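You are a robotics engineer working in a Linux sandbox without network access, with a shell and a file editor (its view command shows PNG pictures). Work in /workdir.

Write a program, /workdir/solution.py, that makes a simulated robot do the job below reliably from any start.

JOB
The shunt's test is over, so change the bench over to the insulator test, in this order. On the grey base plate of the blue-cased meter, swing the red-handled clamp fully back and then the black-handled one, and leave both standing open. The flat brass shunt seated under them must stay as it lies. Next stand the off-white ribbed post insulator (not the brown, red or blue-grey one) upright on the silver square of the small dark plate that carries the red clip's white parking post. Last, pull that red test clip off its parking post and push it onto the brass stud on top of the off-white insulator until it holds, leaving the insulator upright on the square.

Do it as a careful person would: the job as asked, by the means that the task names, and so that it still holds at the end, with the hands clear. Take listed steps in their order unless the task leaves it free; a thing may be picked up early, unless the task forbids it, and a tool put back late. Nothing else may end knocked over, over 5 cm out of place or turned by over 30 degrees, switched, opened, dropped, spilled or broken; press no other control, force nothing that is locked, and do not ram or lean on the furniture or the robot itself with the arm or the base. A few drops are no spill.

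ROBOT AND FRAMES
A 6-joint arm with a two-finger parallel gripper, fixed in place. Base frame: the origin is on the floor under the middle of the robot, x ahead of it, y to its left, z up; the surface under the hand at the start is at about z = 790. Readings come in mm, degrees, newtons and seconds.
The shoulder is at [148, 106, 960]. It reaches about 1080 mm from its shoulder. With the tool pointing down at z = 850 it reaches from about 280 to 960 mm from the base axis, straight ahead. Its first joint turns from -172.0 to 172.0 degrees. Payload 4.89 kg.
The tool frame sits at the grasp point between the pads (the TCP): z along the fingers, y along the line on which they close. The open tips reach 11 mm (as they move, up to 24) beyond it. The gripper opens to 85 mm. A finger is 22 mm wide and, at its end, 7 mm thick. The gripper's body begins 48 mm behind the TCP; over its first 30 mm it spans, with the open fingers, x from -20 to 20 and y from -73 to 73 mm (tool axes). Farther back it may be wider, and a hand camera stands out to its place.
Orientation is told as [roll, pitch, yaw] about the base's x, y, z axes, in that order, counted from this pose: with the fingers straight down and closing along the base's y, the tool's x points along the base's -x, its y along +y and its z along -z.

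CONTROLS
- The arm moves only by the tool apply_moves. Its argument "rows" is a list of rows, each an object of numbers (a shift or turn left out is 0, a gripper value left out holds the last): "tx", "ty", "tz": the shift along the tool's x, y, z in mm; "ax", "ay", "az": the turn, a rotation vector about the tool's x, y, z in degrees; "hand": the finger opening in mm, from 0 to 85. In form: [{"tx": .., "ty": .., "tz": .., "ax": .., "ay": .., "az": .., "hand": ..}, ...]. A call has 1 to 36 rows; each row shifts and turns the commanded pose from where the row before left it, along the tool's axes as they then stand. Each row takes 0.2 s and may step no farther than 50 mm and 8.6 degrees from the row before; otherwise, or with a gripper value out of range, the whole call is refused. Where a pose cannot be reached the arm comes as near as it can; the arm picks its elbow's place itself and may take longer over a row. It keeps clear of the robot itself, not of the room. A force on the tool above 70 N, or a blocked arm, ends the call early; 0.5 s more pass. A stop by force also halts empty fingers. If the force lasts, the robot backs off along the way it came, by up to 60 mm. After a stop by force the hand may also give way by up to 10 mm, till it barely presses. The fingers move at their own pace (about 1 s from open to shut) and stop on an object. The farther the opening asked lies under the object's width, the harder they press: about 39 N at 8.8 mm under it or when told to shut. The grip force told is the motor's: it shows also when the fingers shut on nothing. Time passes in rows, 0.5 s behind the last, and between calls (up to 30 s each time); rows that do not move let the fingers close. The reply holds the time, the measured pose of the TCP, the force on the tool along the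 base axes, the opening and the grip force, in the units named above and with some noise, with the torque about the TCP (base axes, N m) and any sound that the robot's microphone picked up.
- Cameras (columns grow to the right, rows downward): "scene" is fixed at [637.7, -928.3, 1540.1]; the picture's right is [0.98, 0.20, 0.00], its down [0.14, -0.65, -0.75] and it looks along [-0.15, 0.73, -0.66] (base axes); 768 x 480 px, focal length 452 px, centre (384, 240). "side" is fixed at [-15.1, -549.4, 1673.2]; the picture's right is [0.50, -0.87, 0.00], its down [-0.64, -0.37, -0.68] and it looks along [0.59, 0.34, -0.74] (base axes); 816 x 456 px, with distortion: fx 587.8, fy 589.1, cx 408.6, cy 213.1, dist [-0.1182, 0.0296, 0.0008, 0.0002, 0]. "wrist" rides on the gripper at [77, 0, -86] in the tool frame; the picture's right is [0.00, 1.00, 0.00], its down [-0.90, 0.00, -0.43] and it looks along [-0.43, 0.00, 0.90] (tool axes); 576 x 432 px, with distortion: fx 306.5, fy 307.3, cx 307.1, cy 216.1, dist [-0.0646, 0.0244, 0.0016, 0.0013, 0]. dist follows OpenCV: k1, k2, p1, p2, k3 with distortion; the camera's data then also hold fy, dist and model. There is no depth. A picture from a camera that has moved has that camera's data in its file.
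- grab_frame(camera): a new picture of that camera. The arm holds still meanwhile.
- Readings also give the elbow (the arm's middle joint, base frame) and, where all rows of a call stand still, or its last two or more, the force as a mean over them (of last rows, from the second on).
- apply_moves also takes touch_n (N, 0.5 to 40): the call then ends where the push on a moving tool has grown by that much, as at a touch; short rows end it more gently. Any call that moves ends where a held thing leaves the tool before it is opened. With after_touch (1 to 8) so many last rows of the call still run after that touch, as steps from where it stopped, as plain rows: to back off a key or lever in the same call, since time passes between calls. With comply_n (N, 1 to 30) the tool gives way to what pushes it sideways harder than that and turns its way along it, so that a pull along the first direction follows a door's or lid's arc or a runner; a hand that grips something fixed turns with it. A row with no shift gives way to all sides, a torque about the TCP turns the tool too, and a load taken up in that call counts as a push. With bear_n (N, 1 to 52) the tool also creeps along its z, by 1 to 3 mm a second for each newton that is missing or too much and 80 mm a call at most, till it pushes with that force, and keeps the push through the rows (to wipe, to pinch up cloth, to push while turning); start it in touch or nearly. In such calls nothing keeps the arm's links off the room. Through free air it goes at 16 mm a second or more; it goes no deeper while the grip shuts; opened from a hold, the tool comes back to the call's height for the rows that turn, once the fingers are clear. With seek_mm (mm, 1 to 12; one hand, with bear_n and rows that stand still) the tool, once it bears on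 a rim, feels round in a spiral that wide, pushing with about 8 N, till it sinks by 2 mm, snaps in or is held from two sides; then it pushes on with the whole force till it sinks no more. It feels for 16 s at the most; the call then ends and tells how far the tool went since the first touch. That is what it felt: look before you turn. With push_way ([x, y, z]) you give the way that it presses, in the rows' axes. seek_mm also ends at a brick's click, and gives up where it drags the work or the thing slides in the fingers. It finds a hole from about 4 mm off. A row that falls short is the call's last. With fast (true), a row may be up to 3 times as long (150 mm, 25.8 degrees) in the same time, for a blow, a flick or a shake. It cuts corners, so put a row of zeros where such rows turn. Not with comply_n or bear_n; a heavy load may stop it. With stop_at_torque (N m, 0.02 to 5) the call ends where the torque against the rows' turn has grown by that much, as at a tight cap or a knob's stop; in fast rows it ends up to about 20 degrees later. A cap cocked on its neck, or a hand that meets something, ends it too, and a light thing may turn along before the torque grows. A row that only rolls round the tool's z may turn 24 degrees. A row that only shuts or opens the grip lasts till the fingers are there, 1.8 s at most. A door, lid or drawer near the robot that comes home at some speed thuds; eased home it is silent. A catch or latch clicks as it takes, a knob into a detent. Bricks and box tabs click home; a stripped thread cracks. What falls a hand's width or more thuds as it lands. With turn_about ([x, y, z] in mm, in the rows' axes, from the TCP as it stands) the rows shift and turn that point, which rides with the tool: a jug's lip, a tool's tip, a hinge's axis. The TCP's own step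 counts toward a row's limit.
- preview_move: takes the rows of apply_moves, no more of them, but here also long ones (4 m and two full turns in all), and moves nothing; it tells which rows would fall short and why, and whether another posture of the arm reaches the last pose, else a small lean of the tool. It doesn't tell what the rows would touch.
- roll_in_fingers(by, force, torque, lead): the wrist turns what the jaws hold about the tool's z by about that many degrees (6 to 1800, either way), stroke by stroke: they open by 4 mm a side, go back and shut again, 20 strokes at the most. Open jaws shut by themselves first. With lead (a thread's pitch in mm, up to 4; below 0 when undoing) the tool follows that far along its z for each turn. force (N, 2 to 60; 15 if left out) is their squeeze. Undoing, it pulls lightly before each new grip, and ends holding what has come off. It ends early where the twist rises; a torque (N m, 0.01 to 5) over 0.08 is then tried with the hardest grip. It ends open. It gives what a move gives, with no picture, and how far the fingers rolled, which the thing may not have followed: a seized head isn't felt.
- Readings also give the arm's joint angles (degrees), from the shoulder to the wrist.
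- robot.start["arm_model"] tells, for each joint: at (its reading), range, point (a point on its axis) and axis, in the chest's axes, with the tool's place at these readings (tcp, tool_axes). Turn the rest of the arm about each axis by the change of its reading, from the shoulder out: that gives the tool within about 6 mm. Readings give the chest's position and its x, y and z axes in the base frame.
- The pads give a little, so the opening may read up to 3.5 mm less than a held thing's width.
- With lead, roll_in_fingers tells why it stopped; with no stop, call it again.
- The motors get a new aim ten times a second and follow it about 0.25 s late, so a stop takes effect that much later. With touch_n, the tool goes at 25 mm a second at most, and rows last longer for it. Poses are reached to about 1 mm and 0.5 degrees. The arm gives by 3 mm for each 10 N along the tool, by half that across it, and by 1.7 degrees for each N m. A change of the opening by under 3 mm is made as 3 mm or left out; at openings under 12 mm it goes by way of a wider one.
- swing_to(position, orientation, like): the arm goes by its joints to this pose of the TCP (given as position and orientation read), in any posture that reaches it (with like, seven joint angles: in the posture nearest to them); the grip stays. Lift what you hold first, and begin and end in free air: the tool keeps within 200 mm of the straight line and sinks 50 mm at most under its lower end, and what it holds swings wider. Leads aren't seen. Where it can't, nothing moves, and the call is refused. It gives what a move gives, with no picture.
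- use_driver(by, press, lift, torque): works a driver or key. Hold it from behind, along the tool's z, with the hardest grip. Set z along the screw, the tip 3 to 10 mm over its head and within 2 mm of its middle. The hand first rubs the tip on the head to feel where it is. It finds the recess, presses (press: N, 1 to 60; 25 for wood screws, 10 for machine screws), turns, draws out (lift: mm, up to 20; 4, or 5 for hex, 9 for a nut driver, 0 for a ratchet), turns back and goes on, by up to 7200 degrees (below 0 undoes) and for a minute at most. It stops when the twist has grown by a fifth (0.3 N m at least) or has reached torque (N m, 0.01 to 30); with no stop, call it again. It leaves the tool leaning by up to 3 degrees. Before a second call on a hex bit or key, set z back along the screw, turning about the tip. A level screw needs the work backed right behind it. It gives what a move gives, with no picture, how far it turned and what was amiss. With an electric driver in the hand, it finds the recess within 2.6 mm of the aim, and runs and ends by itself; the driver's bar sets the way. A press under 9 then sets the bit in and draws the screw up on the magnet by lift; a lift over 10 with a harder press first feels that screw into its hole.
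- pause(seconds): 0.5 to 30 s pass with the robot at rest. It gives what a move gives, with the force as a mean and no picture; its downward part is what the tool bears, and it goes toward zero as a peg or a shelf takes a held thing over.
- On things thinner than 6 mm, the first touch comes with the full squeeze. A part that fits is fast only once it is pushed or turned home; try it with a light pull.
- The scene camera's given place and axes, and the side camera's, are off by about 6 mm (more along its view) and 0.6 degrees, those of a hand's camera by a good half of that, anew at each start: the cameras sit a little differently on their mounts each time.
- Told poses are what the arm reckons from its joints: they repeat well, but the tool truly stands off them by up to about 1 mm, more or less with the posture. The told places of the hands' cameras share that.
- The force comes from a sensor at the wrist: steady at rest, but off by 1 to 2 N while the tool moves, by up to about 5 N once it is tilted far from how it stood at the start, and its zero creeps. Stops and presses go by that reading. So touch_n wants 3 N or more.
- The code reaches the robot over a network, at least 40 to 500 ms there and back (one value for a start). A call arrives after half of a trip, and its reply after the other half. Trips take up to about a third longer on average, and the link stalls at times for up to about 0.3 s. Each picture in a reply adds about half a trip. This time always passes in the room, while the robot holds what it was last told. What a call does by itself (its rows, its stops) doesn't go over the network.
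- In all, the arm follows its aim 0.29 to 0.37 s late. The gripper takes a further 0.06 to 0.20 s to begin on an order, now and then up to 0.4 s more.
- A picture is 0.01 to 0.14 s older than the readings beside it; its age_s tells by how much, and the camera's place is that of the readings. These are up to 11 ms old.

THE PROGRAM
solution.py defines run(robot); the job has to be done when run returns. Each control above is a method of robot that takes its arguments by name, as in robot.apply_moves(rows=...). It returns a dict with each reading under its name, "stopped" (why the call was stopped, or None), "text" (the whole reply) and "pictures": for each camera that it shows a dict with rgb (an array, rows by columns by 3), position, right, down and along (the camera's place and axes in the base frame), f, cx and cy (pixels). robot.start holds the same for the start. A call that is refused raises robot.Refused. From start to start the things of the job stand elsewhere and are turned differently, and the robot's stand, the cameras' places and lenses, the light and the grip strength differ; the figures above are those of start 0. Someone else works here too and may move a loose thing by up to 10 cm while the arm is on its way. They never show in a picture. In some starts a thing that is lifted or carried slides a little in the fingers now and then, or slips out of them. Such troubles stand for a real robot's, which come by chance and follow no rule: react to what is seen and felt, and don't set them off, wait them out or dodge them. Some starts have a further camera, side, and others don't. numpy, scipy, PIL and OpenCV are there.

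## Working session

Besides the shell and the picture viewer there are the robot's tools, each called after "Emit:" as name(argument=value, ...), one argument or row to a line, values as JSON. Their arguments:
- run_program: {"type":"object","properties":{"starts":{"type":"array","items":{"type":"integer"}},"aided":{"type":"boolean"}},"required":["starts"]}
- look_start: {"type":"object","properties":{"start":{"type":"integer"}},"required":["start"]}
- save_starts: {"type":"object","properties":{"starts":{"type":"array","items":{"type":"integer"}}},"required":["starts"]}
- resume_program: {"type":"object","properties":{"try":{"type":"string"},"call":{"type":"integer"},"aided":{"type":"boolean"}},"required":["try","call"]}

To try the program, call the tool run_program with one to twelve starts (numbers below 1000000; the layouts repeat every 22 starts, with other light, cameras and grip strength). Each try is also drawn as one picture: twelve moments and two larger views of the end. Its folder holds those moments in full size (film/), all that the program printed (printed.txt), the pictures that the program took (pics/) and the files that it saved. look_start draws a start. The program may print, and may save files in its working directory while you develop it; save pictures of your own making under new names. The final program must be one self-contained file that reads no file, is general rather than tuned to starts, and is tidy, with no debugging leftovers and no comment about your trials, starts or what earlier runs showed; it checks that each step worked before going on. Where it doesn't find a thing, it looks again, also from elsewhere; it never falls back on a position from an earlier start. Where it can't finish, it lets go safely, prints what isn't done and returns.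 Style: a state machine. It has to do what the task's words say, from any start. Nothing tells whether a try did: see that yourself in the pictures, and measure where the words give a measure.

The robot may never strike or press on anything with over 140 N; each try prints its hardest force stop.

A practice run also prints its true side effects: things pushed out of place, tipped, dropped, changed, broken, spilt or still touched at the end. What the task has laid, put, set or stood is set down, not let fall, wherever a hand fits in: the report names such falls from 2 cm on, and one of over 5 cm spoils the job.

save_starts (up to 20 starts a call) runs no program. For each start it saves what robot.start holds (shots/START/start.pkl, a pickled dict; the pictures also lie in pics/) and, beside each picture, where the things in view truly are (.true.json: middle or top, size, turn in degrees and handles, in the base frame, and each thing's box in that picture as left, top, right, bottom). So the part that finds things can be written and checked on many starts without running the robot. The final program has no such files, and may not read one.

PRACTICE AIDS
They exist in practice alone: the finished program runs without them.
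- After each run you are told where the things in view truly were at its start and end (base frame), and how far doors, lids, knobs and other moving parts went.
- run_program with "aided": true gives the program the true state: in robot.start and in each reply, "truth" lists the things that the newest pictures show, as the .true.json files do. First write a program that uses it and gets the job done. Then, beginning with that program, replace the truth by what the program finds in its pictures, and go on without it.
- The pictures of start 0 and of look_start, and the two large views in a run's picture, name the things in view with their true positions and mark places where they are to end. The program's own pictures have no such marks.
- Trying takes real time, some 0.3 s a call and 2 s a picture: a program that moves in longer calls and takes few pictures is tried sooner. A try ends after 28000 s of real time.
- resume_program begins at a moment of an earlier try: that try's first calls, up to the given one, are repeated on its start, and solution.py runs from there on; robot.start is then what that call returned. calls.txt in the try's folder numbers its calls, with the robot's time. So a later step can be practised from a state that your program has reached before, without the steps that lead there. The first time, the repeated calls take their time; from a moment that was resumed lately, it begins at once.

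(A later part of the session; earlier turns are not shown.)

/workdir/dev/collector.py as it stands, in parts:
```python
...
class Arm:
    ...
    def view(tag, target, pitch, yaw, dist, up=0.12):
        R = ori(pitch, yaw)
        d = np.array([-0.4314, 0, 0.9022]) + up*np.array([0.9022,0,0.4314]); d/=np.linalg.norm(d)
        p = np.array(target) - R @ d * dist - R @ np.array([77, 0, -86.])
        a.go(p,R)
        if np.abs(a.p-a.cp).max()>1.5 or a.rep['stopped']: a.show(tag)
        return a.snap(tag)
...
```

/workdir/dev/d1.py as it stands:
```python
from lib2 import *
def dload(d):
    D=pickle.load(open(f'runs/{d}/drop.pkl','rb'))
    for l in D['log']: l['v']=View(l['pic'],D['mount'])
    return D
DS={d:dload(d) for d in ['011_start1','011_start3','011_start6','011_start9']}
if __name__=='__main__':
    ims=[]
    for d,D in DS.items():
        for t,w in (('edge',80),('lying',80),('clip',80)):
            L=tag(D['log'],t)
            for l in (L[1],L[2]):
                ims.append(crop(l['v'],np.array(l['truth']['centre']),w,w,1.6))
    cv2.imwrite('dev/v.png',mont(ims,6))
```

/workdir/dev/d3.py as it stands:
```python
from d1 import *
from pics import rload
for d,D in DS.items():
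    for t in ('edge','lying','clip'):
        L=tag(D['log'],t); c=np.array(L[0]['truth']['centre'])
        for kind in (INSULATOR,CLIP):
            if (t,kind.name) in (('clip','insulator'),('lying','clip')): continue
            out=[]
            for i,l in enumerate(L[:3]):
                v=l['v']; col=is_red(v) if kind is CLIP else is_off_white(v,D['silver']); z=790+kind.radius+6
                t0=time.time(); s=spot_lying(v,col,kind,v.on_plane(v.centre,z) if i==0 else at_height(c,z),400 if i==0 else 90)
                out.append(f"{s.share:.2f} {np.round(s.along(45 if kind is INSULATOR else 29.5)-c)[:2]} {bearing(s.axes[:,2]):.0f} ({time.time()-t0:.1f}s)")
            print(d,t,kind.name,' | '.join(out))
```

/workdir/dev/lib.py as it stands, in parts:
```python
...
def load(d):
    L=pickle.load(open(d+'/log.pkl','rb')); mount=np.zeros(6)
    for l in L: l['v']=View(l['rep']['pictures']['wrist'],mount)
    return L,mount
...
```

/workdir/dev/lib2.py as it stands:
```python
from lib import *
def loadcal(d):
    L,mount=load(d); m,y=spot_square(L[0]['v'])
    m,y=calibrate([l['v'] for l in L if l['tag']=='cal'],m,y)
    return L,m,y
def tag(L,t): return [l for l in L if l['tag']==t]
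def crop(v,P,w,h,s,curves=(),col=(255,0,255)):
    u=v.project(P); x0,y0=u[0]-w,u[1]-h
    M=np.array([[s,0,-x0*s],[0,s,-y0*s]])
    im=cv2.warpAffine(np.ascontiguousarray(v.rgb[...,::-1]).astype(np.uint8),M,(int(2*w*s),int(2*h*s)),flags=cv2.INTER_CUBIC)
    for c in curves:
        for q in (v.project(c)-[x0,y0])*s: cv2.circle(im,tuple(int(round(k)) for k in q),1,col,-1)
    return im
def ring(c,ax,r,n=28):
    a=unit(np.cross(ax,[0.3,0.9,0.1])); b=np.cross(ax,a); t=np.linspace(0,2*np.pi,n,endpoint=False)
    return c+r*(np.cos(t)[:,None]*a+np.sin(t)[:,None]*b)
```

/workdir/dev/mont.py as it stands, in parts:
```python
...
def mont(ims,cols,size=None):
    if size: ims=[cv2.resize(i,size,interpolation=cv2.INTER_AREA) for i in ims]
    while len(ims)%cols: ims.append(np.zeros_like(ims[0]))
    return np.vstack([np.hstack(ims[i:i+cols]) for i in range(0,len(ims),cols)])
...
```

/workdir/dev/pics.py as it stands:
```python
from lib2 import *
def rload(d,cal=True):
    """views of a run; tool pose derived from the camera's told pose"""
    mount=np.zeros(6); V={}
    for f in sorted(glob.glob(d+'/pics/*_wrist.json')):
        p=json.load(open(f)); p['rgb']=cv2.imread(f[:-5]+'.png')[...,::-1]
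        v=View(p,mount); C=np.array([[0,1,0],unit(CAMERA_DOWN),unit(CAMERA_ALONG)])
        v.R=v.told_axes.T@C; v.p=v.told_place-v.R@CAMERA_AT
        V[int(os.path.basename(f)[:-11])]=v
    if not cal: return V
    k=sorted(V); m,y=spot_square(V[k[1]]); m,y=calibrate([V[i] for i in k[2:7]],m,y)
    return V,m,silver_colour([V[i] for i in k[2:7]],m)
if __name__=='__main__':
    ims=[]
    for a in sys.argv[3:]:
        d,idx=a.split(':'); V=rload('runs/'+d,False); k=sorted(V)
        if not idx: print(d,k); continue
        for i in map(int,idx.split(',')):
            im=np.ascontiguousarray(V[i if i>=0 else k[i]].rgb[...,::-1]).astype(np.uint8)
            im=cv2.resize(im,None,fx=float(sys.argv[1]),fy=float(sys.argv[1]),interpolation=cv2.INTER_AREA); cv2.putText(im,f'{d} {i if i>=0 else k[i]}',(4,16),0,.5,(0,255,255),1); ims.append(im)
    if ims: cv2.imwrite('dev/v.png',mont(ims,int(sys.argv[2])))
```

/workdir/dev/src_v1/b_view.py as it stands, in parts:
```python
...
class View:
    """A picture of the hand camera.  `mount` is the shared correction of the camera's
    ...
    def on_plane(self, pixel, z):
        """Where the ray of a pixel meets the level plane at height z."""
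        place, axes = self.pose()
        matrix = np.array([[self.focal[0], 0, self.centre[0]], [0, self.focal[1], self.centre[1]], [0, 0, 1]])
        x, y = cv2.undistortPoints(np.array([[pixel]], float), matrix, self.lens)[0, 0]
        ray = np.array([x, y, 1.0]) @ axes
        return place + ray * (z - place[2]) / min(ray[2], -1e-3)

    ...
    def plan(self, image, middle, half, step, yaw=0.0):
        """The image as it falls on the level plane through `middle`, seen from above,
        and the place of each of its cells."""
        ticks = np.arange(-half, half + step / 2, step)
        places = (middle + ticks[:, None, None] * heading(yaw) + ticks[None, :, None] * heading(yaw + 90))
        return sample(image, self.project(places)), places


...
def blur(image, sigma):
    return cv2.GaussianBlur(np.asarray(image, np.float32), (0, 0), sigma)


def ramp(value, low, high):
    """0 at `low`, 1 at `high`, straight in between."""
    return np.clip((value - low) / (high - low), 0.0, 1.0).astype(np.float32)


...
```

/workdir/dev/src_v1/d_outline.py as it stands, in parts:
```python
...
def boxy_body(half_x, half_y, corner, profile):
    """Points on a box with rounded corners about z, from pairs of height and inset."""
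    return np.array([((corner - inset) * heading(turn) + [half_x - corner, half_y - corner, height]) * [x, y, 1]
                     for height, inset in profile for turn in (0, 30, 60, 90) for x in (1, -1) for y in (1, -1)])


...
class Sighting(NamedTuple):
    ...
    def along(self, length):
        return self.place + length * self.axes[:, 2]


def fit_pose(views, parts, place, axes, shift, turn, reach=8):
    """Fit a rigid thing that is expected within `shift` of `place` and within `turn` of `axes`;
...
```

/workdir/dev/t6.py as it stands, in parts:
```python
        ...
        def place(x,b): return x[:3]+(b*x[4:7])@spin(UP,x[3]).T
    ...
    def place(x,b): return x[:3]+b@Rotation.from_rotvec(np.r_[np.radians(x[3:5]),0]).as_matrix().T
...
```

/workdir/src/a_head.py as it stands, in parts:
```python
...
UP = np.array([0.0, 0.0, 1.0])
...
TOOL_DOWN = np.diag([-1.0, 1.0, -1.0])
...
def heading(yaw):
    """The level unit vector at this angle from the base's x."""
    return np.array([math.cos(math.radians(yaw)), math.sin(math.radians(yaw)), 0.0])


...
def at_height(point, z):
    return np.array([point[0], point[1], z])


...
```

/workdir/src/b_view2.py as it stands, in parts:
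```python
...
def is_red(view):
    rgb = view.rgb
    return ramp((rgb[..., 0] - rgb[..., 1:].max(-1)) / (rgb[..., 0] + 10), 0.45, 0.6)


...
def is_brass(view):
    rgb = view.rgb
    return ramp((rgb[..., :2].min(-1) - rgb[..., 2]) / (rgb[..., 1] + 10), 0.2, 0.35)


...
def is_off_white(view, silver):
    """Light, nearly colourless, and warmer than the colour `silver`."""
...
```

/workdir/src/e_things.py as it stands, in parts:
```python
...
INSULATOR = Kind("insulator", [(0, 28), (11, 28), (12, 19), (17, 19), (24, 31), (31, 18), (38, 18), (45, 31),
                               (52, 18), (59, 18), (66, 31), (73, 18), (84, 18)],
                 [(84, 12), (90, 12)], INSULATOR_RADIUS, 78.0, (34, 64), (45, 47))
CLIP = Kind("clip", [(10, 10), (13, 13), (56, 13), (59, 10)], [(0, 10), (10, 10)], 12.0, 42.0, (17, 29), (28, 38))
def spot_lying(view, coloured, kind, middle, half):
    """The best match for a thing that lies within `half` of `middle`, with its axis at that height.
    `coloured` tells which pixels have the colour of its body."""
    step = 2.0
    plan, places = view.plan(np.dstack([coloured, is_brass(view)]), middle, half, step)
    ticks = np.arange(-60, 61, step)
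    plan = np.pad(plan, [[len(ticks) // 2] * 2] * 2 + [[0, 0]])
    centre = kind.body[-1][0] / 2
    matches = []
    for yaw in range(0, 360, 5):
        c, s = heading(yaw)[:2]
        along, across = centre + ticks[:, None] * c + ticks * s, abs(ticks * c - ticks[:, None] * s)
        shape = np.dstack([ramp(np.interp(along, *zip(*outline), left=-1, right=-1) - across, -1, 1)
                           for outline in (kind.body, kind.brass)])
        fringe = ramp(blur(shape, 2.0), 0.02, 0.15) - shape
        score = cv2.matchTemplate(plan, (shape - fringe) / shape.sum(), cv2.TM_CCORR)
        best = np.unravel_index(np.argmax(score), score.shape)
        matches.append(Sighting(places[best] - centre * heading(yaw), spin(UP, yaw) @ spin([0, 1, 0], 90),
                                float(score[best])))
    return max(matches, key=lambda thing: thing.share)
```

Emit:
run_program(
  starts=[1,3,6],
  aided=true,
)

```text
start 1: the program ran to its end; ended at 906 s after 480 calls; force stops 0; side effects: none; picture: runs/012_start1/film.png
truly, at the start (base frame, mm): micro-ohmmeter left clamp middle [654.0, -450.0, 852.0], turned to -0.0 degrees (shut 0.0, open 80.0); micro-ohmmeter right clamp middle [654.0, -550.0, 852.0], turned to -0.0 degrees (shut 0.0, open 80.0); current shunt middle [665.0, -500.0, 815.0], turned 180.0 degrees; post insulator middle [590.0, 120.0, 835.0], turned -95.0 degrees; earth plate top [625.0, -110.0, 802.0], turned -90.0 degrees; test clip middle [605.0, -225.0, 895.0], turned -90.0 degrees; surge arrester middle [700.0, 110.0, 835.0], turned -94.0 degrees; black earth lead middle [729.0, -5.0, 808.0]; insulation tester range dial middle [862.0, -60.0, 891.0], turned to 0.0 degrees (shut 0.0, open 150.0);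 parts tray middle [405.0, 110.0, 812.0], turned -90.0 degrees; post insulator middle [600.0, 230.0, 835.0], turned -95.0 degrees; red test lead middle [714.0, -255.0, 829.0]; insulation tester test button middle [870.0, -160.0, 887.0], slid to -0.0 (shut 0.0, open 3.0); post insulator middle [710.0, 230.0, 835.0], turned -90.0 degrees; capacitor middle [919.0, -110.0, 1409.0], turned -91.0 degrees
truly, at the end (base frame, mm): micro-ohmmeter left clamp middle [654.0, -450.0, 852.0], turned to -0.0 degrees (shut 0.0, open 80.0); micro-ohmmeter right clamp middle [654.0, -550.0, 852.0], turned to -0.0 degrees (shut 0.0, open 80.0); current shunt middle [665.0, -500.0, 815.0], turned 180.0 degrees; post insulator middle [627.0, -111.0, 847.0], turned -13.0 degrees; earth plate top [625.0, -110.0, 802.0], turned -90.0 degrees; test clip middle [627.0, -111.0, 921.0], turned -30.0 degrees; post insulator middle [600.0, 230.0, 835.0], turned -95.0 degrees; parts tray middle [405.0, 110.0, 812.0], turned -90.0 degrees; voltage transformer middle [380.0, 580.0, 835.0], turned -95.0 degrees; post insulator middle [710.0, 230.0, 835.0], turned -90.0 degrees; surge arrester middle [700.0, 110.0, 835.0], turned -94.0 degrees; fuse drawer middle [431.0, 0.0, 639.0], slid to 0.0 (shut 0.0, open 328.0); voltage transformer middle [805.0, 170.0, 835.0], turned -87.0 degrees; black earth lead middle [729.0, -5.0, 808.0]
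truly, parts that move: micro-ohmmeter left clamp turns from 0 (shut) to 80 (open) degrees: -0 at the start, -0 to -0 on the way, -0 at the end; micro-ohmmeter right clamp turns from 0 (shut) to 80 (open) degrees: -0 at the start, -0 to -0 on the way, -0 at the end; insulation tester range dial turns from 0 (shut) to 150 (open) degrees: 0 at the start, 0 to 0 on the way, 0 at the end; insulation tester test button slides from 0 (shut) to 3 (open) mm: -0 at the start, -0 to -0 on the way, -0 at the end; micro-ohmmeter range dial turns from 0 (shut) to 100 (open) degrees: 50 at the start, 50 to 50 on the way, 50 at the end; fuse drawer slides from 0 (shut) to 328 (open) mm: 0 at the start, 0 to 0 on the way, 0 at the end; micro-ohmmeter start button slides from 0 (shut) to 3 (open) mm: -0 at the start, -0 to -0 on the way, -0 at the end
FIND_SQUARE FIND_CLAMPS FIND_INSULATOR GRIP_INSULATOR STAND_INSULATOR CHECK_INSULATOR FIND_INSULATOR The insulator has fallen over.
lying [ 21. 162.  24.] 170 0.81
RAISE_INSULATOR take [ 19.5 161.9  28.8] 61.2
take [-164.8  -61.8   18.2] 58.9
CHECK_INSULATOR The insulator stands on the square.
FIND_CLIP PULL_CLIP held [ 0.2 -1.5  1.9] 0.6 0.88 21.8
SEAT_CLIP held [0. 0. 0.] 0.0 None 0.0
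The clip slipped out.
CHECK_INSULATOR The insulator stands on the square.
FIND_CLIP The clip has fallen over.
lying [-110.4  -12.6    6. ] 70 0.84
RAISE_CLIP take [-110.7  -12.9   21.3] 23.8
take [-164.7  -70.1   13.6] 23.8
held [-0.8 -9.8  2.7] 0.7 0.81 23.8
SEAT_CLIP held [ 0.1  9.1 -1.2] 3.5 0.85 26.1
push [ 0.3  0.2 -0.3] True True
CHECK_CLIP FIND_INSULATOR The insulator has fallen over.
lying [-105.3   -7.9   24. ] -175 0.74
RAISE_INSULATOR take [-105.8   -8.    19.3] 58.5
take [-165.3 -112.1   17.7] 58.5
CHECK_INSULATOR FIND_INSULATOR The insulator has fallen over.
lying [ 69.4 440.4  24. ] 5 0.63
RAISE_INSULATOR take [ 70.4 440.3  20.2] 0.0
FIND_INSULATOR The insulator has fallen over.
lying [-213.4  428.    24. ] 0 0.68
RAISE_INSULATOR take [-213.4  427.8   19.5] 0.0
FIND_INSULATOR The insulator has fallen over.
lying [-217.   428.3   24. ] 180 0.67
RAISE_INSULATOR take [-217.   428.3   17.6] 0.0
FIND_INSULATOR The insulator has fallen over.
lying [-218.6  426.9   24. ] 180 0.67
RAISE_INSULATOR take [-218.3  426.6   19.3] 0.0
FIND_INSULATOR The insulator has fallen over.
lying [-454.8  590.6   24. ] -175 0.66
RAISE_INSULATOR take [-203.7  406.4   46.7] 0.0
Stopped: FIND_INSULATOR did not work out in 8 attempts. Not done: stand the insulator on the square; put the clip on the insulator.

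start 3: the program ran to its end; ended at 315 s after 180 calls; force stops 0; side effects: none; picture: runs/012_start3/film.png
truly, at the start (base frame, mm): micro-ohmmeter left clamp middle [604.0, -300.0, 852.0], turned to -0.0 degrees (shut 0.0, open 80.0); micro-ohmmeter right clamp middle [604.0, -400.0, 852.0], turned to -0.0 degrees (shut 0.0, open 80.0); current shunt middle [604.0, -384.0, 817.0], turned -92.0 degrees; post insulator middle [582.0, 264.0, 835.0], turned -58.0 degrees; earth plate top [575.0, 40.0, 802.0], turned -90.0 degrees; test clip middle [555.0, -75.0, 895.0], turned -90.0 degrees; red test lead middle [664.0, -105.0, 829.0]; micro-ohmmeter range dial middle [862.0, -285.0, 895.0], turned to 50.0 degrees (shut 0.0, open 100.0); post insulator middle [872.0, -336.0, 1405.0], turned -87.0 degrees; post insulator middle [872.0, -243.0, 1405.0], turned -89.0 degrees; micro-ohmmeter start button middle [870.0, -370.0, 895.0], slid to -0.0 (shut 0.0, open 3.0); fuse checker test button middle [606.0, -595.0, 845.0], slid to -0.0 (shut 0.0, open 3.0); post insulator middle [872.0, -431.0, 1405.0], turned -87.0 degrees
truly, at the end (base frame, mm): micro-ohmmeter left clamp middle [604.0, -300.0, 852.0], turned to -0.0 degrees (shut 0.0, open 80.0); micro-ohmmeter right clamp middle [604.0, -400.0, 852.0], turned to -0.0 degrees (shut 0.0, open 80.0); current shunt middle [604.0, -384.0, 817.0], turned -92.0 degrees; post insulator middle [575.0, 39.0, 847.0], turned -44.0 degrees; earth plate top [575.0, 40.0, 802.0], turned -90.0 degrees; test clip middle [575.0, 39.0, 921.0], turned 180.0 degrees; red test lead middle [621.0, -49.0, 853.0]; black earth lead middle [679.0, 145.0, 808.0]; insulation tester range dial middle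 [812.0, 90.0, 891.0], turned to 0.0 degrees (shut 0.0, open 150.0); surge arrester middle [670.0, 260.0, 835.0], turned -94.0 degrees; parts tray middle [375.0, 260.0, 812.0], turned -90.0 degrees; insulation tester test button middle [820.0, -10.0, 887.0], slid to -0.0 (shut 0.0, open 3.0); post insulator middle [570.0, 380.0, 835.0], turned -95.0 degrees
truly, parts that move: micro-ohmmeter left clamp turns from 0 (shut) to 80 (open) degrees: -0 at the start, -0 to -0 on the way, -0 at the end; micro-ohmmeter right clamp turns from 0 (shut) to 80 (open) degrees: -0 at the start, -0 to -0 on the way, -0 at the end; micro-ohmmeter range dial turns from 0 (shut) to 100 (open) degrees: 50 at the start, 50 to 50 on the way, 50 at the end; micro-ohmmeter start button slides from 0 (shut) to 3 (open) mm: -0 at the start, -0 to -0 on the way, -0 at the end; fuse checker test button slides from 0 (shut) to 3 (open) mm: -0 at the start, -0 to -0 on the way, -0 at the end; insulation tester test button slides from 0 (shut) to 3 (open) mm: -0 at the start, -0 to -0 on the way, -0 at the end; insulation tester range dial turns from 0 (shut) to 150 (open) degrees: 0 at the start, 0 to 0 on the way, 0 at the end; polarity tester clamp turns from 0 (shut) to 80 (open) degrees: 80 at the start, 80 to 80 on the way, 80 at the end
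FIND_SQUARE FIND_CLAMPS FIND_INSULATOR GRIP_INSULATOR STAND_INSULATOR CHECK_INSULATOR FIND_INSULATOR The insulator has fallen over.
lying [14.1 17.7 24. ] 15 0.72
RAISE_INSULATOR take [13.2 17.5 19.2] 59.9
take [-165.7  -62.    17.9] 58.1
CHECK_INSULATOR The insulator stands on the square.
FIND_CLIP PULL_CLIP held [0.6 0.  2.8] 0.2 0.96 21.8
SEAT_CLIP held [0. 0. 0.] 0.0 None 0.0
The clip slipped out.
CHECK_INSULATOR The insulator stands on the square.
FIND_CLIP The clip has fallen over.
lying [-31.9 -54.1   6. ] 90 0.88
RAISE_CLIP take [-31.2 -54.3  25.2] 23.7
take [-164.7  -70.7   14.6] 23.7
held [  0.6 -11.4   3.1] 0.1 0.79 24.1
SEAT_CLIP held [ 0.1  7.2 -0.3] 12.4 0.98 25.9
push [ 0.3  0.7 -5.9] True True
CHECK_CLIP The clip sits on the insulator.
Done: the bench is set up for the insulator test.

start 6: the program ran to its end; ended at 147 s after 84 calls; force stops 0; side effects: insulator white tipped; insulator white was not pressed home; picture: runs/012_start6/film.png
truly, at the start (base frame, mm): micro-ohmmeter left clamp middle [604.0, -400.0, 852.0], turned to -0.0 degrees (shut 0.0, open 80.0); micro-ohmmeter right clamp middle [604.0, -500.0, 852.0], turned to -0.0 degrees (shut 0.0, open 80.0); current shunt middle [615.0, -450.0, 815.0], turned 180.0 degrees; post insulator middle [540.0, 170.0, 835.0], turned -95.0 degrees; earth plate top [575.0, -60.0, 802.0], turned -90.0 degrees; test clip middle [555.0, -175.0, 895.0], turned -90.0 degrees; red test lead middle [664.0, -205.0, 829.0]; insulation tester test button middle [820.0, -110.0, 887.0], slid to -0.0 (shut 0.0, open 3.0); capacitor middle [869.0, -147.0, 1409.0], turned -91.0 degrees; capacitor middle [868.0, -233.0, 1409.0], turned -89.0 degrees; capacitor middle [869.0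, -60.0, 1409.0], turned -91.0 degrees; insulation tester range dial middle [812.0, -10.0, 891.0], turned to 0.0 degrees (shut 0.0, open 150.0); black earth lead middle [679.0, 44.0, 808.0]; post insulator middle [872.0, -343.0, 1405.0], turned -89.0 degrees
truly, at the end (base frame, mm): micro-ohmmeter left clamp middle [604.0, -400.0, 852.0], turned to -0.0 degrees (shut 0.0, open 80.0); micro-ohmmeter right clamp middle [604.0, -500.0, 852.0], turned to -0.0 degrees (shut 0.0, open 80.0); current shunt middle [615.0, -450.0, 815.0], turned 180.0 degrees; post insulator middle [555.0, -87.0, 832.0], turned -21.0 degrees; earth plate top [575.0, -60.0, 802.0], turned -90.0 degrees; test clip middle [555.0, -175.0, 895.0], turned -90.0 degrees; post insulator middle [550.0, 280.0, 835.0], turned -95.0 degrees; post insulator middle [660.0, 280.0, 835.0], turned -90.0 degrees; surge arrester middle [650.0, 160.0, 835.0], turned -94.0 degrees; parts tray middle [355.0, 160.0, 812.0], turned -90.0 degrees; voltage transformer middle [755.0, 220.0, 835.0], turned -87.0 degrees; voltage transformer middle [330.0, 630.0, 835.0], turned -95.0 degrees; black earth lead middle [679.0, 44.0, 808.0]; polarity tester test key middle [789.0, 648.0, 880.0], slid to -0.0 (shut 0.0, open 3.0)
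truly, parts that move: micro-ohmmeter left clamp turns from 0 (shut) to 80 (open) degrees: -0 at the start, -0 to -0 on the way, -0 at the end; micro-ohmmeter right clamp turns from 0 (shut) to 80 (open) degrees: -0 at the start, -0 to -0 on the way, -0 at the end; insulation tester test button slides from 0 (shut) to 3 (open) mm: -0 at the start, -0 to -0 on the way, -0 at the end; insulation tester range dial turns from 0 (shut) to 150 (open) degrees: 0 at the start, 0 to 0 on the way, 0 at the end; micro-ohmmeter range dial turns from 0 (shut) to 100 (open) degrees: 50 at the start, 50 to 50 on the way, 50 at the end; fuse drawer slides from 0 (shut) to 328 (open) mm: 0 at the start, 0 to 0 on the way, 0 at the end; polarity tester clamp turns from 0 (shut) to 80 (open) degrees: 80 at the start, 80 to 80 on the way, 80 at the end; polarity tester test key slides from 0 (shut) to 3 (open) mm: -0 at the start, -0 to -0 on the way, -0 at the end
FIND_SQUARE FIND_CLAMPS FIND_INSULATOR GRIP_INSULATOR STAND_INSULATOR CHECK_INSULATOR FIND_INSULATOR The hand could not be drawn clear: 85.1 is not a number from 0 to 85.
Stopped: the insulator was not found. Not done: stand the insulator on the square; put the clip on the insulator.
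```

```bash
cd /workdir && python3 dev/pics.py 1 1 012_start1: 012_start3: 012_start6:
```

```text
012_start1 [0, 3, 6, 8, 11, 13, 16, 20, 23, 25, 27, 30, 44, 48, 50, 53, 55, 58, 60, 63, 65, 68, 70, 73, 75, 109, 111, 113, 115, 118, 120, 127, 134, 138, 140, 143, 145, 147, 149, 151, 154, 156, 158, 160, 162, 187, 190, 205, 207, 209, 211, 213, 216, 219, 221, 223, 225, 227, 230, 232, 234, 236, 238, 240, 242, 270, 273, 275, 277, 279, 281, 284, 286, 288, 290, 292, 294, 296, 299, 301, 303, 305, 307, 309, 311, 313, 316, 318, 320, 331, 333, 335, 337, 339, 341, 343, 345, 348, 350, 352, 354, 356, 358, 360, 362, 364, 367, 369, 371, 373, 375, 377, 388, 390, 392, 394, 396, 398, 400, 402, 405, 407, 409, 411, 413, 415, 417, 419, 421, 423, 425, 428, 430, 432, 434, 436, 447, 449, 451, 453, 455, 457, 459, 461, 463, 465, 468, 470, 472, 474, 476, 478, 480, 482, 484, 486, 488, 490, 501, 503, 505, 507, 509, 511, 513, 515, 517, 519, 521, 523]
012_start3 [0, 3, 6, 8, 11, 13, 16, 20, 23, 25, 27, 30, 44, 48, 50, 53, 55, 57, 60, 62, 65, 67, 70, 72, 74, 107, 110, 112, 114, 116, 119, 126, 132, 137, 139, 141, 143, 146, 148, 150, 152, 154, 157, 159, 161, 186, 188, 211, 213]
012_start6 [0, 3, 6, 8, 11, 13, 16, 21, 23, 25, 28, 30, 45, 49, 51, 54, 56, 59, 61, 64, 66, 69, 71, 74, 76, 79, 81, 84, 86, 89, 91, 94, 96, 99, 101, 104]
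```

```bash
cd /workdir && python3 dev/pics.py 0.66 4 012_start1:162,187,190,205,207,209,236,238,270,316,375,434 012_start3:186,188,211 012_start6:76; sed -n 186,206p runs/012_start1/calls.txt | tr '\n' ';'
```

```text
186 342.3 s grab_frame;187 345.3 s apply_moves;188 345.5 s grab_frame;189 347.9 s apply_moves;190 348.1 s grab_frame;191 350.5 s apply_moves;192 350.6 s grab_frame;193 353.6 s apply_moves;194 353.8 s grab_frame;195 356.0 s apply_moves;196 356.2 s grab_frame;197 360.7 s apply_moves;198 360.8 s grab_frame;199 364.4 s apply_moves;200 364.5 s grab_frame;201 367.7 s apply_moves;202 367.9 s grab_frame;203 369.6 s apply_moves;204 369.8 s grab_frame;205 371.4 s apply_moves;206 371.6 s grab_frame;
```

View /workdir/dev/v.png

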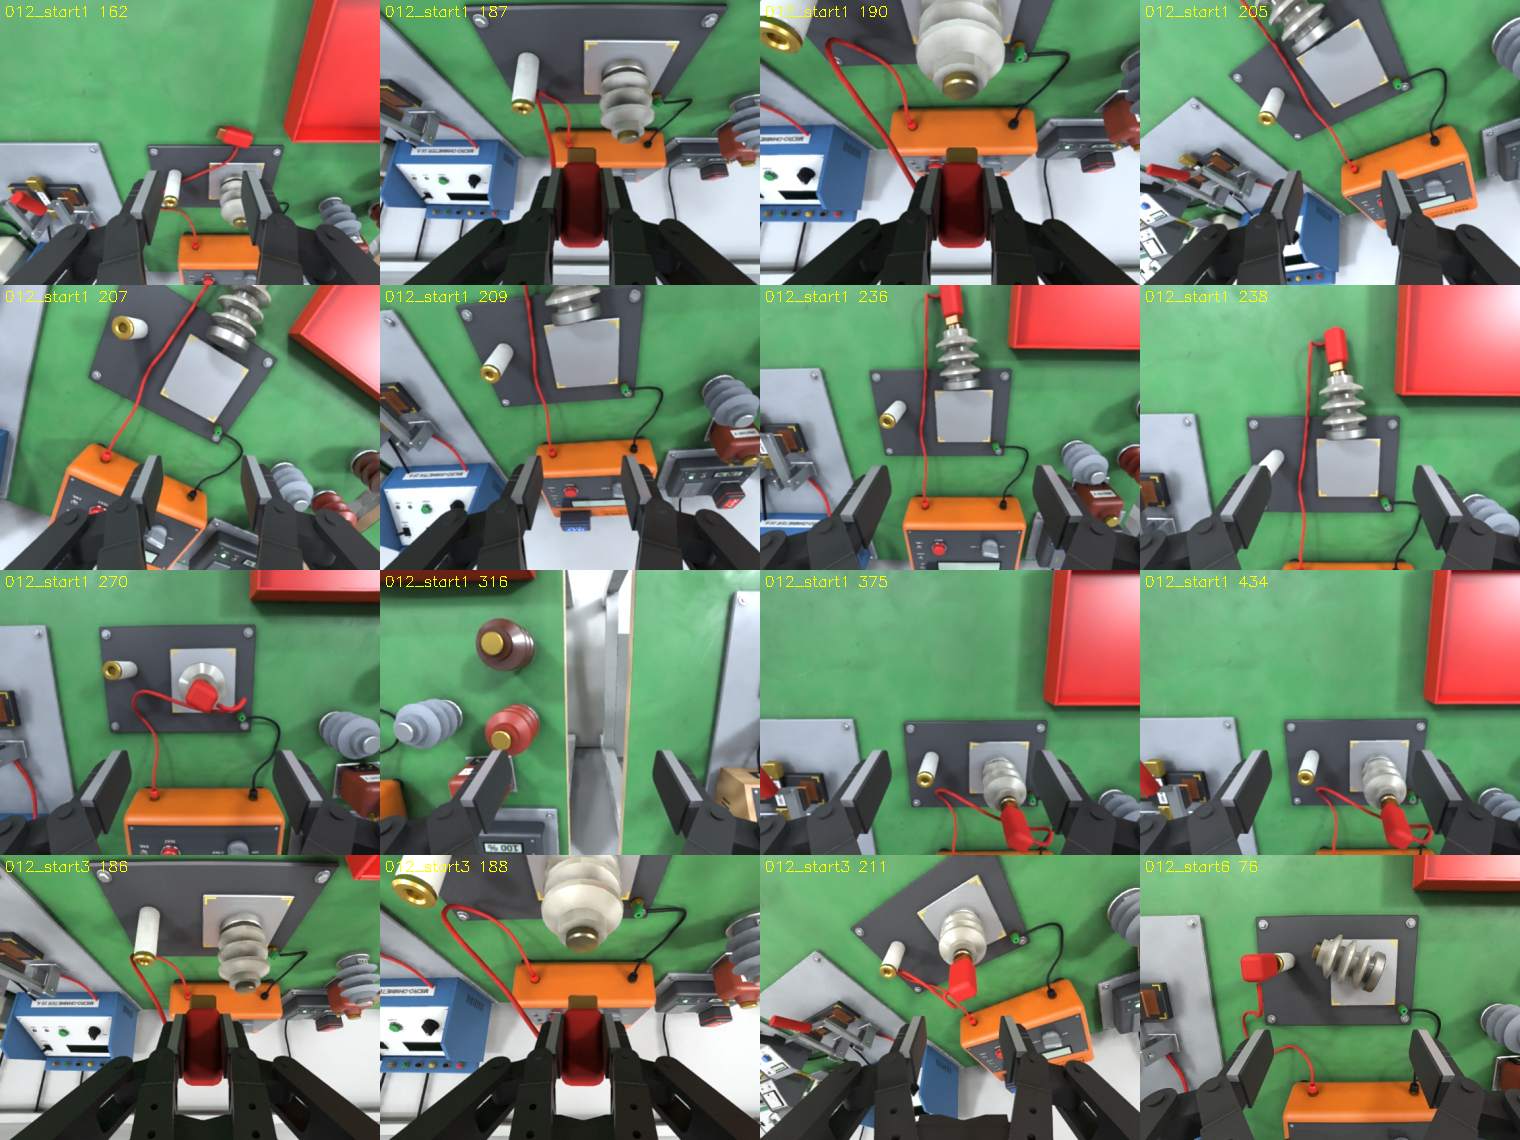

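```bash
cd /workdir && cat > dev/d4.py <<'EOF'
from pics import *
C={}
for d in ('012_start1','012_start3','012_start6'): C[d]=rload('runs/'+d)
for d,(V,m,s) in C.items():
    for v in V.values(): v.rgb=v.rgb.astype(np.uint8)
pickle.dump({d:({k:v.__dict__ for k,v in V.items()},m,s) for d,(V,m,s) in C.items()},open('dev/c12.pkl','wb'))
EOF
python3 dev/d4.py; cat > dev/d5.py <<'EOF'
from d1 import *
def mk(dd):
    v=View.__new__(View); v.__dict__.update(dd); v.rgb=v.rgb.astype(np.float32); return v
C=pickle.load(open('dev/c12.pkl','rb'))
def get(d,k): return mk(C[d][0][k]),C[d][1],C[d][2]
if __name__=='__main__':
    ims=[];ms=[]
    for d,k,off in [('012_start6',76,(-20,-27)),('012_start6',49,(-20,-27)),('012_start1',238,(-105,-8)),('012_start3',70,(14,18)),('012_start1',316,(69,440))]:
        v,P,sv=get(d,k); c=P+[off[0],off[1],24]
        p,_=v.plan(v.rgb,c,70,0.5,0); ims.append(np.ascontiguousarray(p[...,::-1]).astype(np.uint8))
        m=np.dstack([is_off_white(v,sv),0*is_brass(v),is_brass(v)]); p,_=v.plan(m,c,70,0.5,0); ms.append((p*255).astype(np.uint8))
        s=spot_lying(v,is_off_white(v,sv),INSULATOR,c,90); print(d,k,round(s.share,2),s.along(45)-P,sv,v.light)
    cv2.imwrite('dev/v.png',mont(ims+ms,5))
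EOF
python3 dev/d5.py; ls runs/012_start1/film; grep -n "" runs/012_start1/calls.txt | sed -n '160,178p' | tr '\n' ';'
```

```text
012_start6 76 0.61 [-19.03 -25.82  24.  ] [175.62 170.72 168.24] 109.66666412353516
012_start6 49 0.59 [-28.78 -38.1   24.  ] [175.62 170.72 168.24] 106.0
012_start1 238 0.74 [-105.99   -8.26   24.  ] [176.19 184.34 194.75] 132.6666717529297
012_start3 70 0.72 [12.9  16.78 24.  ] [184.87 186.32 186.22] 104.0
012_start1 316 0.67 [ 21.99 435.74  24.  ] [176.19 184.34 194.75] 125.66666412353516
00_0s.png
01_40s.png
02_64s.png
03_102s.png
04_160s.png
05_227s.png
06_286s.png
07_393s.png
08_543s.png
09_713s.png
10_794s.png
11_906s.png
160:160 307.1 s pause;161:161 309.1 s apply_moves;162:162 310.1 s apply_moves;163:163 311.1 s apply_moves;164:164 312.1 s apply_moves;165:165 313.1 s apply_moves;166:166 314.1 s apply_moves;167:167 315.5 s apply_moves;168:168 316.9 s apply_moves;169:169 318.6 s apply_moves;170:170 320.6 s apply_moves;171:171 320.8 s grab_frame;172:172 323.5 s apply_moves;173:173 323.7 s grab_frame;174:174 326.0 s apply_moves;175:175 326.2 s grab_frame;176:176 328.9 s apply_moves;177:177 329.1 s grab_frame;178:178 333.0 s apply_moves;
```

View /workdir/dev/v.png

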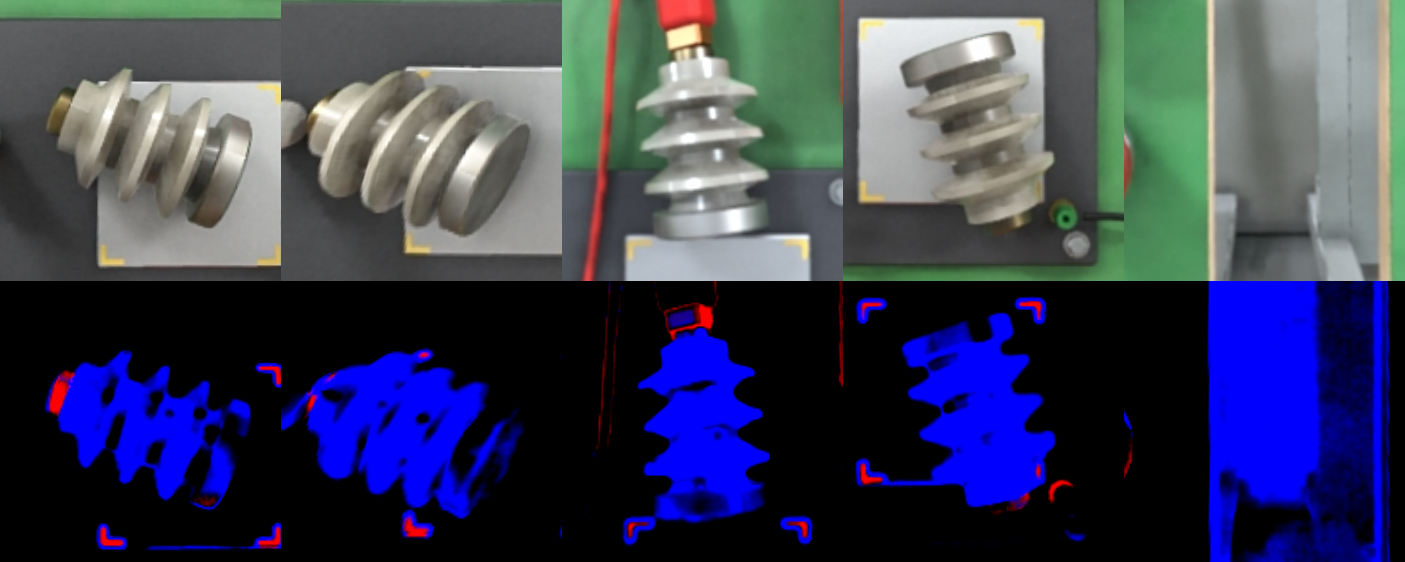

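```bash
cd /workdir && python3 - <<'EOF'
p='src/e_things.py'; s=open(p).read()
s=s.replace('''        score = cv2.matchTemplate(plan, (shape - fringe) / shape.sum(), cv2.TM_CCORR)
''','''        template = (shape / shape.sum((0, 1)) - fringe / fringe.sum((0, 1))) * np.float32([0.75, 0.25])
        score = cv2.matchTemplate(plan, template, cv2.TM_CCORR)
''')
open(p,'w').write(s)
EOF
sed -i 's/for i,l in enumerate(L\[:3\])/for i,l in enumerate(L[:2])/; s/ ({time.time()-t0:.1f}s)//' dev/d3.py
python3 dev/d3.py; python3 dev/d5.py; cat > dev/d6.py <<'EOF'
from d5 import *
d='012_start1'
for kind in (INSULATOR,CLIP):
  out=[]
  for k in sorted(C[d][0]):
    if not 275<=k<=320 and not 360<=k<=377: continue
    v,P,sv=get(d,k); col=is_red(v) if kind is CLIP else is_off_white(v,sv)
    s=spot_lying(v,col,kind,v.on_plane(v.centre,796+kind.radius),300); out.append((round(s.share,2),k,tuple(np.round(s.along(40)-P)[:2].astype(int).tolist())))
  print(kind.name,sorted(out)[::-1][:10])
EOF
python3 dev/d6.py
```

```text
011_start1 edge insulator 0.40 [-7. -2.] -95 | 0.36 [-14.  -9.] -95
011_start1 edge clip 0.53 [ 372. -177.] -20 | 0.15 [42.  8.] -5
011_start1 lying insulator 0.57 [ 0. -1.] 10 | 0.63 [-1. -1.] 15
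011_start1 clip clip 0.77 [0. 1.] 75 | 0.79 [ 0. -2.] 75
011_start3 edge insulator 0.43 [222. 317.] -165 | 0.38 [  1. -15.] -155
011_start3 edge clip 0.52 [ 381. -170.] 165 | 0.39 [-82.  62.] 105
011_start3 lying insulator 0.68 [-0.  1.] 30 | 0.73 [-1.  2.] 30
011_start3 clip clip 0.80 [-1. -1.] 90 | 0.86 [0. 0.] 90
011_start6 edge insulator 0.29 [  0. -10.] -175 | 0.27 [10. -3.] -85
011_start6 edge clip 0.52 [ 382. -181.] 165 | 0.14 [44. 16.] 5
011_start6 lying insulator 0.54 [ 3. -0.] 0 | 0.61 [1. 0.] 0
011_start6 clip clip 0.83 [-2.  1.] 90 | 0.90 [0. 0.] 90
011_start9 edge insulator 0.39 [-6. -2.] -95 | 0.30 [-11.   7.] 105
011_start9 edge clip 0.52 [ 381. -185.] 165 | 0.14 [ 14. -22.] -85
011_start9 lying insulator 0.40 [1. 6.] -125 | 0.57 [0. 2.] -130
011_start9 clip clip 0.82 [-1.  1.] 90 | 0.90 [0. 0.] 90
012_start6 76 0.51 [-19.03 -27.82  24.  ] [175.62 170.72 168.24] 109.66666412353516
012_start6 49 0.34 [ -9.05 -30.48  24.  ] [175.62 170.72 168.24] 106.0
012_start1 238 0.5 [-107.99   -8.26   24.  ] [176.19 184.34 194.75] 132.6666717529297
012_start3 70 0.44 [14.82 19.03 24.  ] [184.87 186.32 186.22] 104.0
012_start1 316 0.33 [ 21.99 433.74  24.  ] [176.19 184.34 194.75] 125.66666412353516
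insulator [(0.43, 292, (3, 8)), (0.42, 277, (2, 9)), (0.39, 373, (-152, 429)), (0.39, 371, (-260, 409)), (0.39, 281, (-260, 408)), (0.38, 375, (23, -20)), (0.38, 367, (3, -17)), (0.38, 318, (21, -21)), (0.38, 309, (3, -18)), (0.38, 301, (-148, 403))]
clip [(0.59, 275, (-130, 85)), (0.57, 360, (-127, 85)), (0.55, 288, (65, 83)), (0.54, 377, (187, 33)), (0.54, 362, (-6, -391)), (0.54, 305, (-7, -392)), (0.53, 320, (187, 32)), (0.51, 296, (177, 46)), (0.5, 375, (-285, 75)), (0.5, 318, (-285, 77))]
```

```bash
cd /workdir && cat > dev/d7.py <<'EOF'
from pics import *
NEW=boxy_body(12.8,10.8,5,[(10.5,4.5),(11.8,1.4),(15,0),(54.5,0),(57.7,1.4),(59,4.5)])
OLD=boxy_body(12.8, 10.8, 5, [(15, 0.4), (20, 0), (54.5, 0), (57.7, 1.4), (59, 4.5)])
for d in sorted(glob.glob('runs/009_start*')):
    V,P,sv=rload(d); k=sorted(V); post=P+[-20,-115,64]
    line=d[-8:]
    for body in (OLD,NEW):
        c=fit_pose([V[k[-6]],V[k[-5]]],[(redness,body)],post,np.eye(3),[8,8,4],[3,3,30])
        v=V[k[-4]]
        h=fit_pose([v],[(red_hue,body)],v.p+v.R@(40*UP),v.R@TOOL_DOWN,[3,.5,8],[.5,6,.5],12)
        e=fit_pose([V[k[-2]],V[k[-1]]],[(redness,body)],P+90*UP,np.eye(3),[5,5,5],[5,5,10])
        line+=f" | post {np.round(c.place-post,1)} {c.share:.2f} held {np.round(v.R.T@(h.place-v.p),1)} {h.tilt:.1f} {h.share:.2f} end {e.place[2]-P[2]-90:.1f} {e.share:.2f}"
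    print(line)
EOF
python3 dev/d7.py
```

```text
9_start0 | post [-0.7 -0.1 -0.8] 0.96 held [-0.1  1.2 39. ] 0.7 0.90 end -0.3 0.97 | post [-0.1 -0.1 -0.4] 0.95 held [-1.8  1.3 39.1] 1.5 0.92 end 0.3 0.97
_start41 | post [-0.  -0.2 -1.3] 0.95 held [-0.4  0.6 38.6] 0.7 0.90 end -1.2 0.99 | post [ 0.4 -0.  -0.3] 0.90 held [-2.1  0.6 38.4] 2.1 0.94 end -0.7 0.97
_start42 | post [-0.2  0.1 -1.4] 0.99 held [ 0.   0.6 37.9] 0.4 0.94 end -0.9 0.97 | post [ 0.5 -0.  -1.1] 0.97 held [-1.4  0.8 38.2] 1.0 0.94 end -0.2 0.97
_start43 | post [-0.1 -0.  -1.2] 0.98 held [ 0.2  0.9 38.9] 0.3 0.94 end -0.9 0.94 | post [ 0.5 -0.1 -0.8] 0.97 held [-1.   0.9 38.7] 2.0 0.92 end -0.5 0.97
_start44 | post [-0.3  0.1 -1. ] 0.96 held [-0.2  1.  39.2] 0.9 0.96 end -0.9 0.94 | post [ 0.3  0.1 -0.6] 0.96 held [-1.4  1.  39. ] 0.9 0.94 end 0.0 0.95
_start45 | post [-0.5 -0.4 -1.5] 0.98 held [-0.7  0.9 37.7] 1.5 0.90 end -1.9 0.93 | post [ 0.1 -0.4 -1.1] 0.98 held [-1.6  1.  37.7] 2.9 0.94 end -1.1 0.92
_start46 | post [-0.3  0.1 -1.1] 0.98 held [ 0.6  0.4 37.7] 0.5 0.94 end -0.8 0.97 | post [ 0.3  0.1 -0.7] 0.98 held [-0.8  0.3 37.6] 1.8 0.94 end -0.4 0.97
_start47 | post [-0.1 -0.  -1.4] 0.97 held [ 0.1  1.1 38.3] 0.3 0.92 end -0.5 0.97 | post [ 0.5 -0.  -1.1] 0.98 held [-1.3  1.1 38.2] 1.9 0.94 end 0.2 0.94
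```

```bash
cd /workdir && cat > dev/d8.py <<'EOF'
from d5 import *
def sl(view, coloured, kind, middle, half, sig, wb):
    step = 2.0
    plan, places = view.plan(np.dstack([coloured, is_brass(view)]), middle, half, step)
    ticks = np.arange(-70, 71, step)
    plan = np.pad(plan, [[len(ticks) // 2] * 2] * 2 + [[0, 0]])
    centre = kind.body[-1][0] / 2; M=[]
    for yaw in range(0, 360, 5 if half<100 else 10):
        c, s = heading(yaw)[:2]
        along, across = centre + ticks[:, None] * c + ticks * s, abs(ticks * c - ticks[:, None] * s)
        shape = np.dstack([ramp(np.interp(along, *zip(*outline), left=-1, right=-1) - across, -1, 1) for outline in (kind.body, kind.brass)])
        e = shape - blur(shape, sig)
        score = cv2.matchTemplate(plan, e / (e*shape).sum((0,1)) * np.float32([1-wb,wb]), cv2.TM_CCORR)
        best = np.unravel_index(np.argmax(score), score.shape); M.append((float(score[best]),yaw,places[best]))
    return max(M,key=lambda m:m[0])
pos=[];neg=[];cp=[];cn=[];wide=[]
for d,D in DS.items():
    for t,l_ in (('lying',pos),('edge',neg),('clip',cp)):
        l=tag(D['log'],t)[1]; l_.append((l['v'],D['silver'],np.array(l['truth']['centre'])))
    l=tag(D['log'],'lying')[0]; wide.append((l['v'],D['silver'],np.array(l['truth']['centre'])))
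for d,k,off in [('012_start6',76,(-20,-27)),('012_start1',238,(-105,-8)),('012_start3',70,(14,18)),('012_start1',70,(21,162))]:
    v,P,sv=get(d,k); pos.append((v,sv,P+[*off,0]))
    v,P,sv=get(d,k-2 if k!=76 else 74); wide.append((v,sv,P+[*off,0]))
for k,off in [(316,(69,440)),(373,(-213,428)),(432,(-217,428)),(270,(0,0)),(519,(-454,590))]:
    v,P,sv=get('012_start1',k); neg.append((v,sv,P+[*off,0]))
for k,off in [(275,(-130,85)),(288,(65,83)),(362,(-6,-391)),(377,(187,33)),(270,(0,0))]:
    v,P,sv=get('012_start1',k); cn.append((v,sv,P+[*off,0]))
for sig,wb in ((2,.15),(3,.15),(5,.15),(3,.25)):
    print(sig,wb)
    for n,S,kind in (('pos',pos,INSULATOR),('wide',wide,INSULATOR),('neg',neg,INSULATOR),('cp',cp,CLIP),('cn',cn,CLIP)):
        r=[sl(v,is_red(v) if kind is CLIP else is_off_white(v,sv),kind,at_height(c,796+kind.radius),90,sig,wb) for v,sv,c in S]
        print('  ',n,' '.join(f"{a:.2f}"+(f"/{y}" if n in('pos','cp') else '') for a,y,p in r))
EOF
python3 dev/d8.py
```

```text
Traceback (most recent call last):
  File "/workdir/dev/d8.py", line 23, in <module>
    v,P,sv=get(d,k-2 if k!=76 else 74); wide.append((v,sv,P+[*off,0]))
           ~~~^^^^^^^^^^^^^^^^^^^^^^^^
  File "/workdir/dev/d5.py", line 5, in get
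    def get(d,k): return mk(C[d][0][k]),C[d][1],C[d][2]
                            ~~~~~~~^^^
KeyError: 68
```

```bash
cd /workdir && sed -i 's/get(d,k-2 if k!=76 else 74)/get(d,max(j for j in C[d][0] if j<k))/' dev/d8.py && python3 dev/d8.py
```

```text
2 0.15
   pos 0.59/15 0.60/30 0.52/0 0.56/230 0.48/250 0.48/185 0.46/15 0.58/170
   wide 0.49 0.57 0.41 0.37 0.31 0.46 0.21 0.30
   neg 0.20 0.21 0.18 0.19 0.26 0.25 0.25 0.20 0.25
   cp 0.79/75 0.82/85 0.87/90 0.85/90
   cn 0.64 0.50 0.62 0.41 0.44
3 0.15
   pos 0.65/15 0.67/30 0.57/0 0.62/230 0.53/250 0.54/185 0.53/15 0.65/170
   wide 0.56 0.64 0.47 0.44 0.35 0.52 0.26 0.37
   neg 0.22 0.24 0.22 0.23 0.31 0.29 0.30 0.23 0.29
   cp 0.83/75 0.86/85 0.90/90 0.88/90
   cn 0.67 0.56 0.66 0.46 0.48
5 0.15
   pos 0.70/15 0.74/30 0.61/0 0.68/230 0.57/250 0.60/185 0.61/15 0.72/170
   wide 0.64 0.71 0.53 0.54 0.41 0.59 0.36 0.48
   neg 0.28 0.31 0.27 0.28 0.40 0.38 0.39 0.28 0.36
   cp 0.88/75 0.90/85 0.92/90 0.91/90
   cn 0.71 0.63 0.70 0.53 0.53
3 0.25
   pos 0.59/15 0.65/30 0.54/0 0.60/230 0.51/250 0.46/185 0.47/15 0.63/170
   wide 0.50 0.61 0.45 0.41 0.37 0.45 0.25 0.36
   neg 0.23 0.27 0.22 0.25 0.27 0.26 0.26 0.21 0.25
   cp 0.82/75 0.87/85 0.90/90 0.89/90
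   cn 0.60 0.58 0.58 0.45 0.42
```

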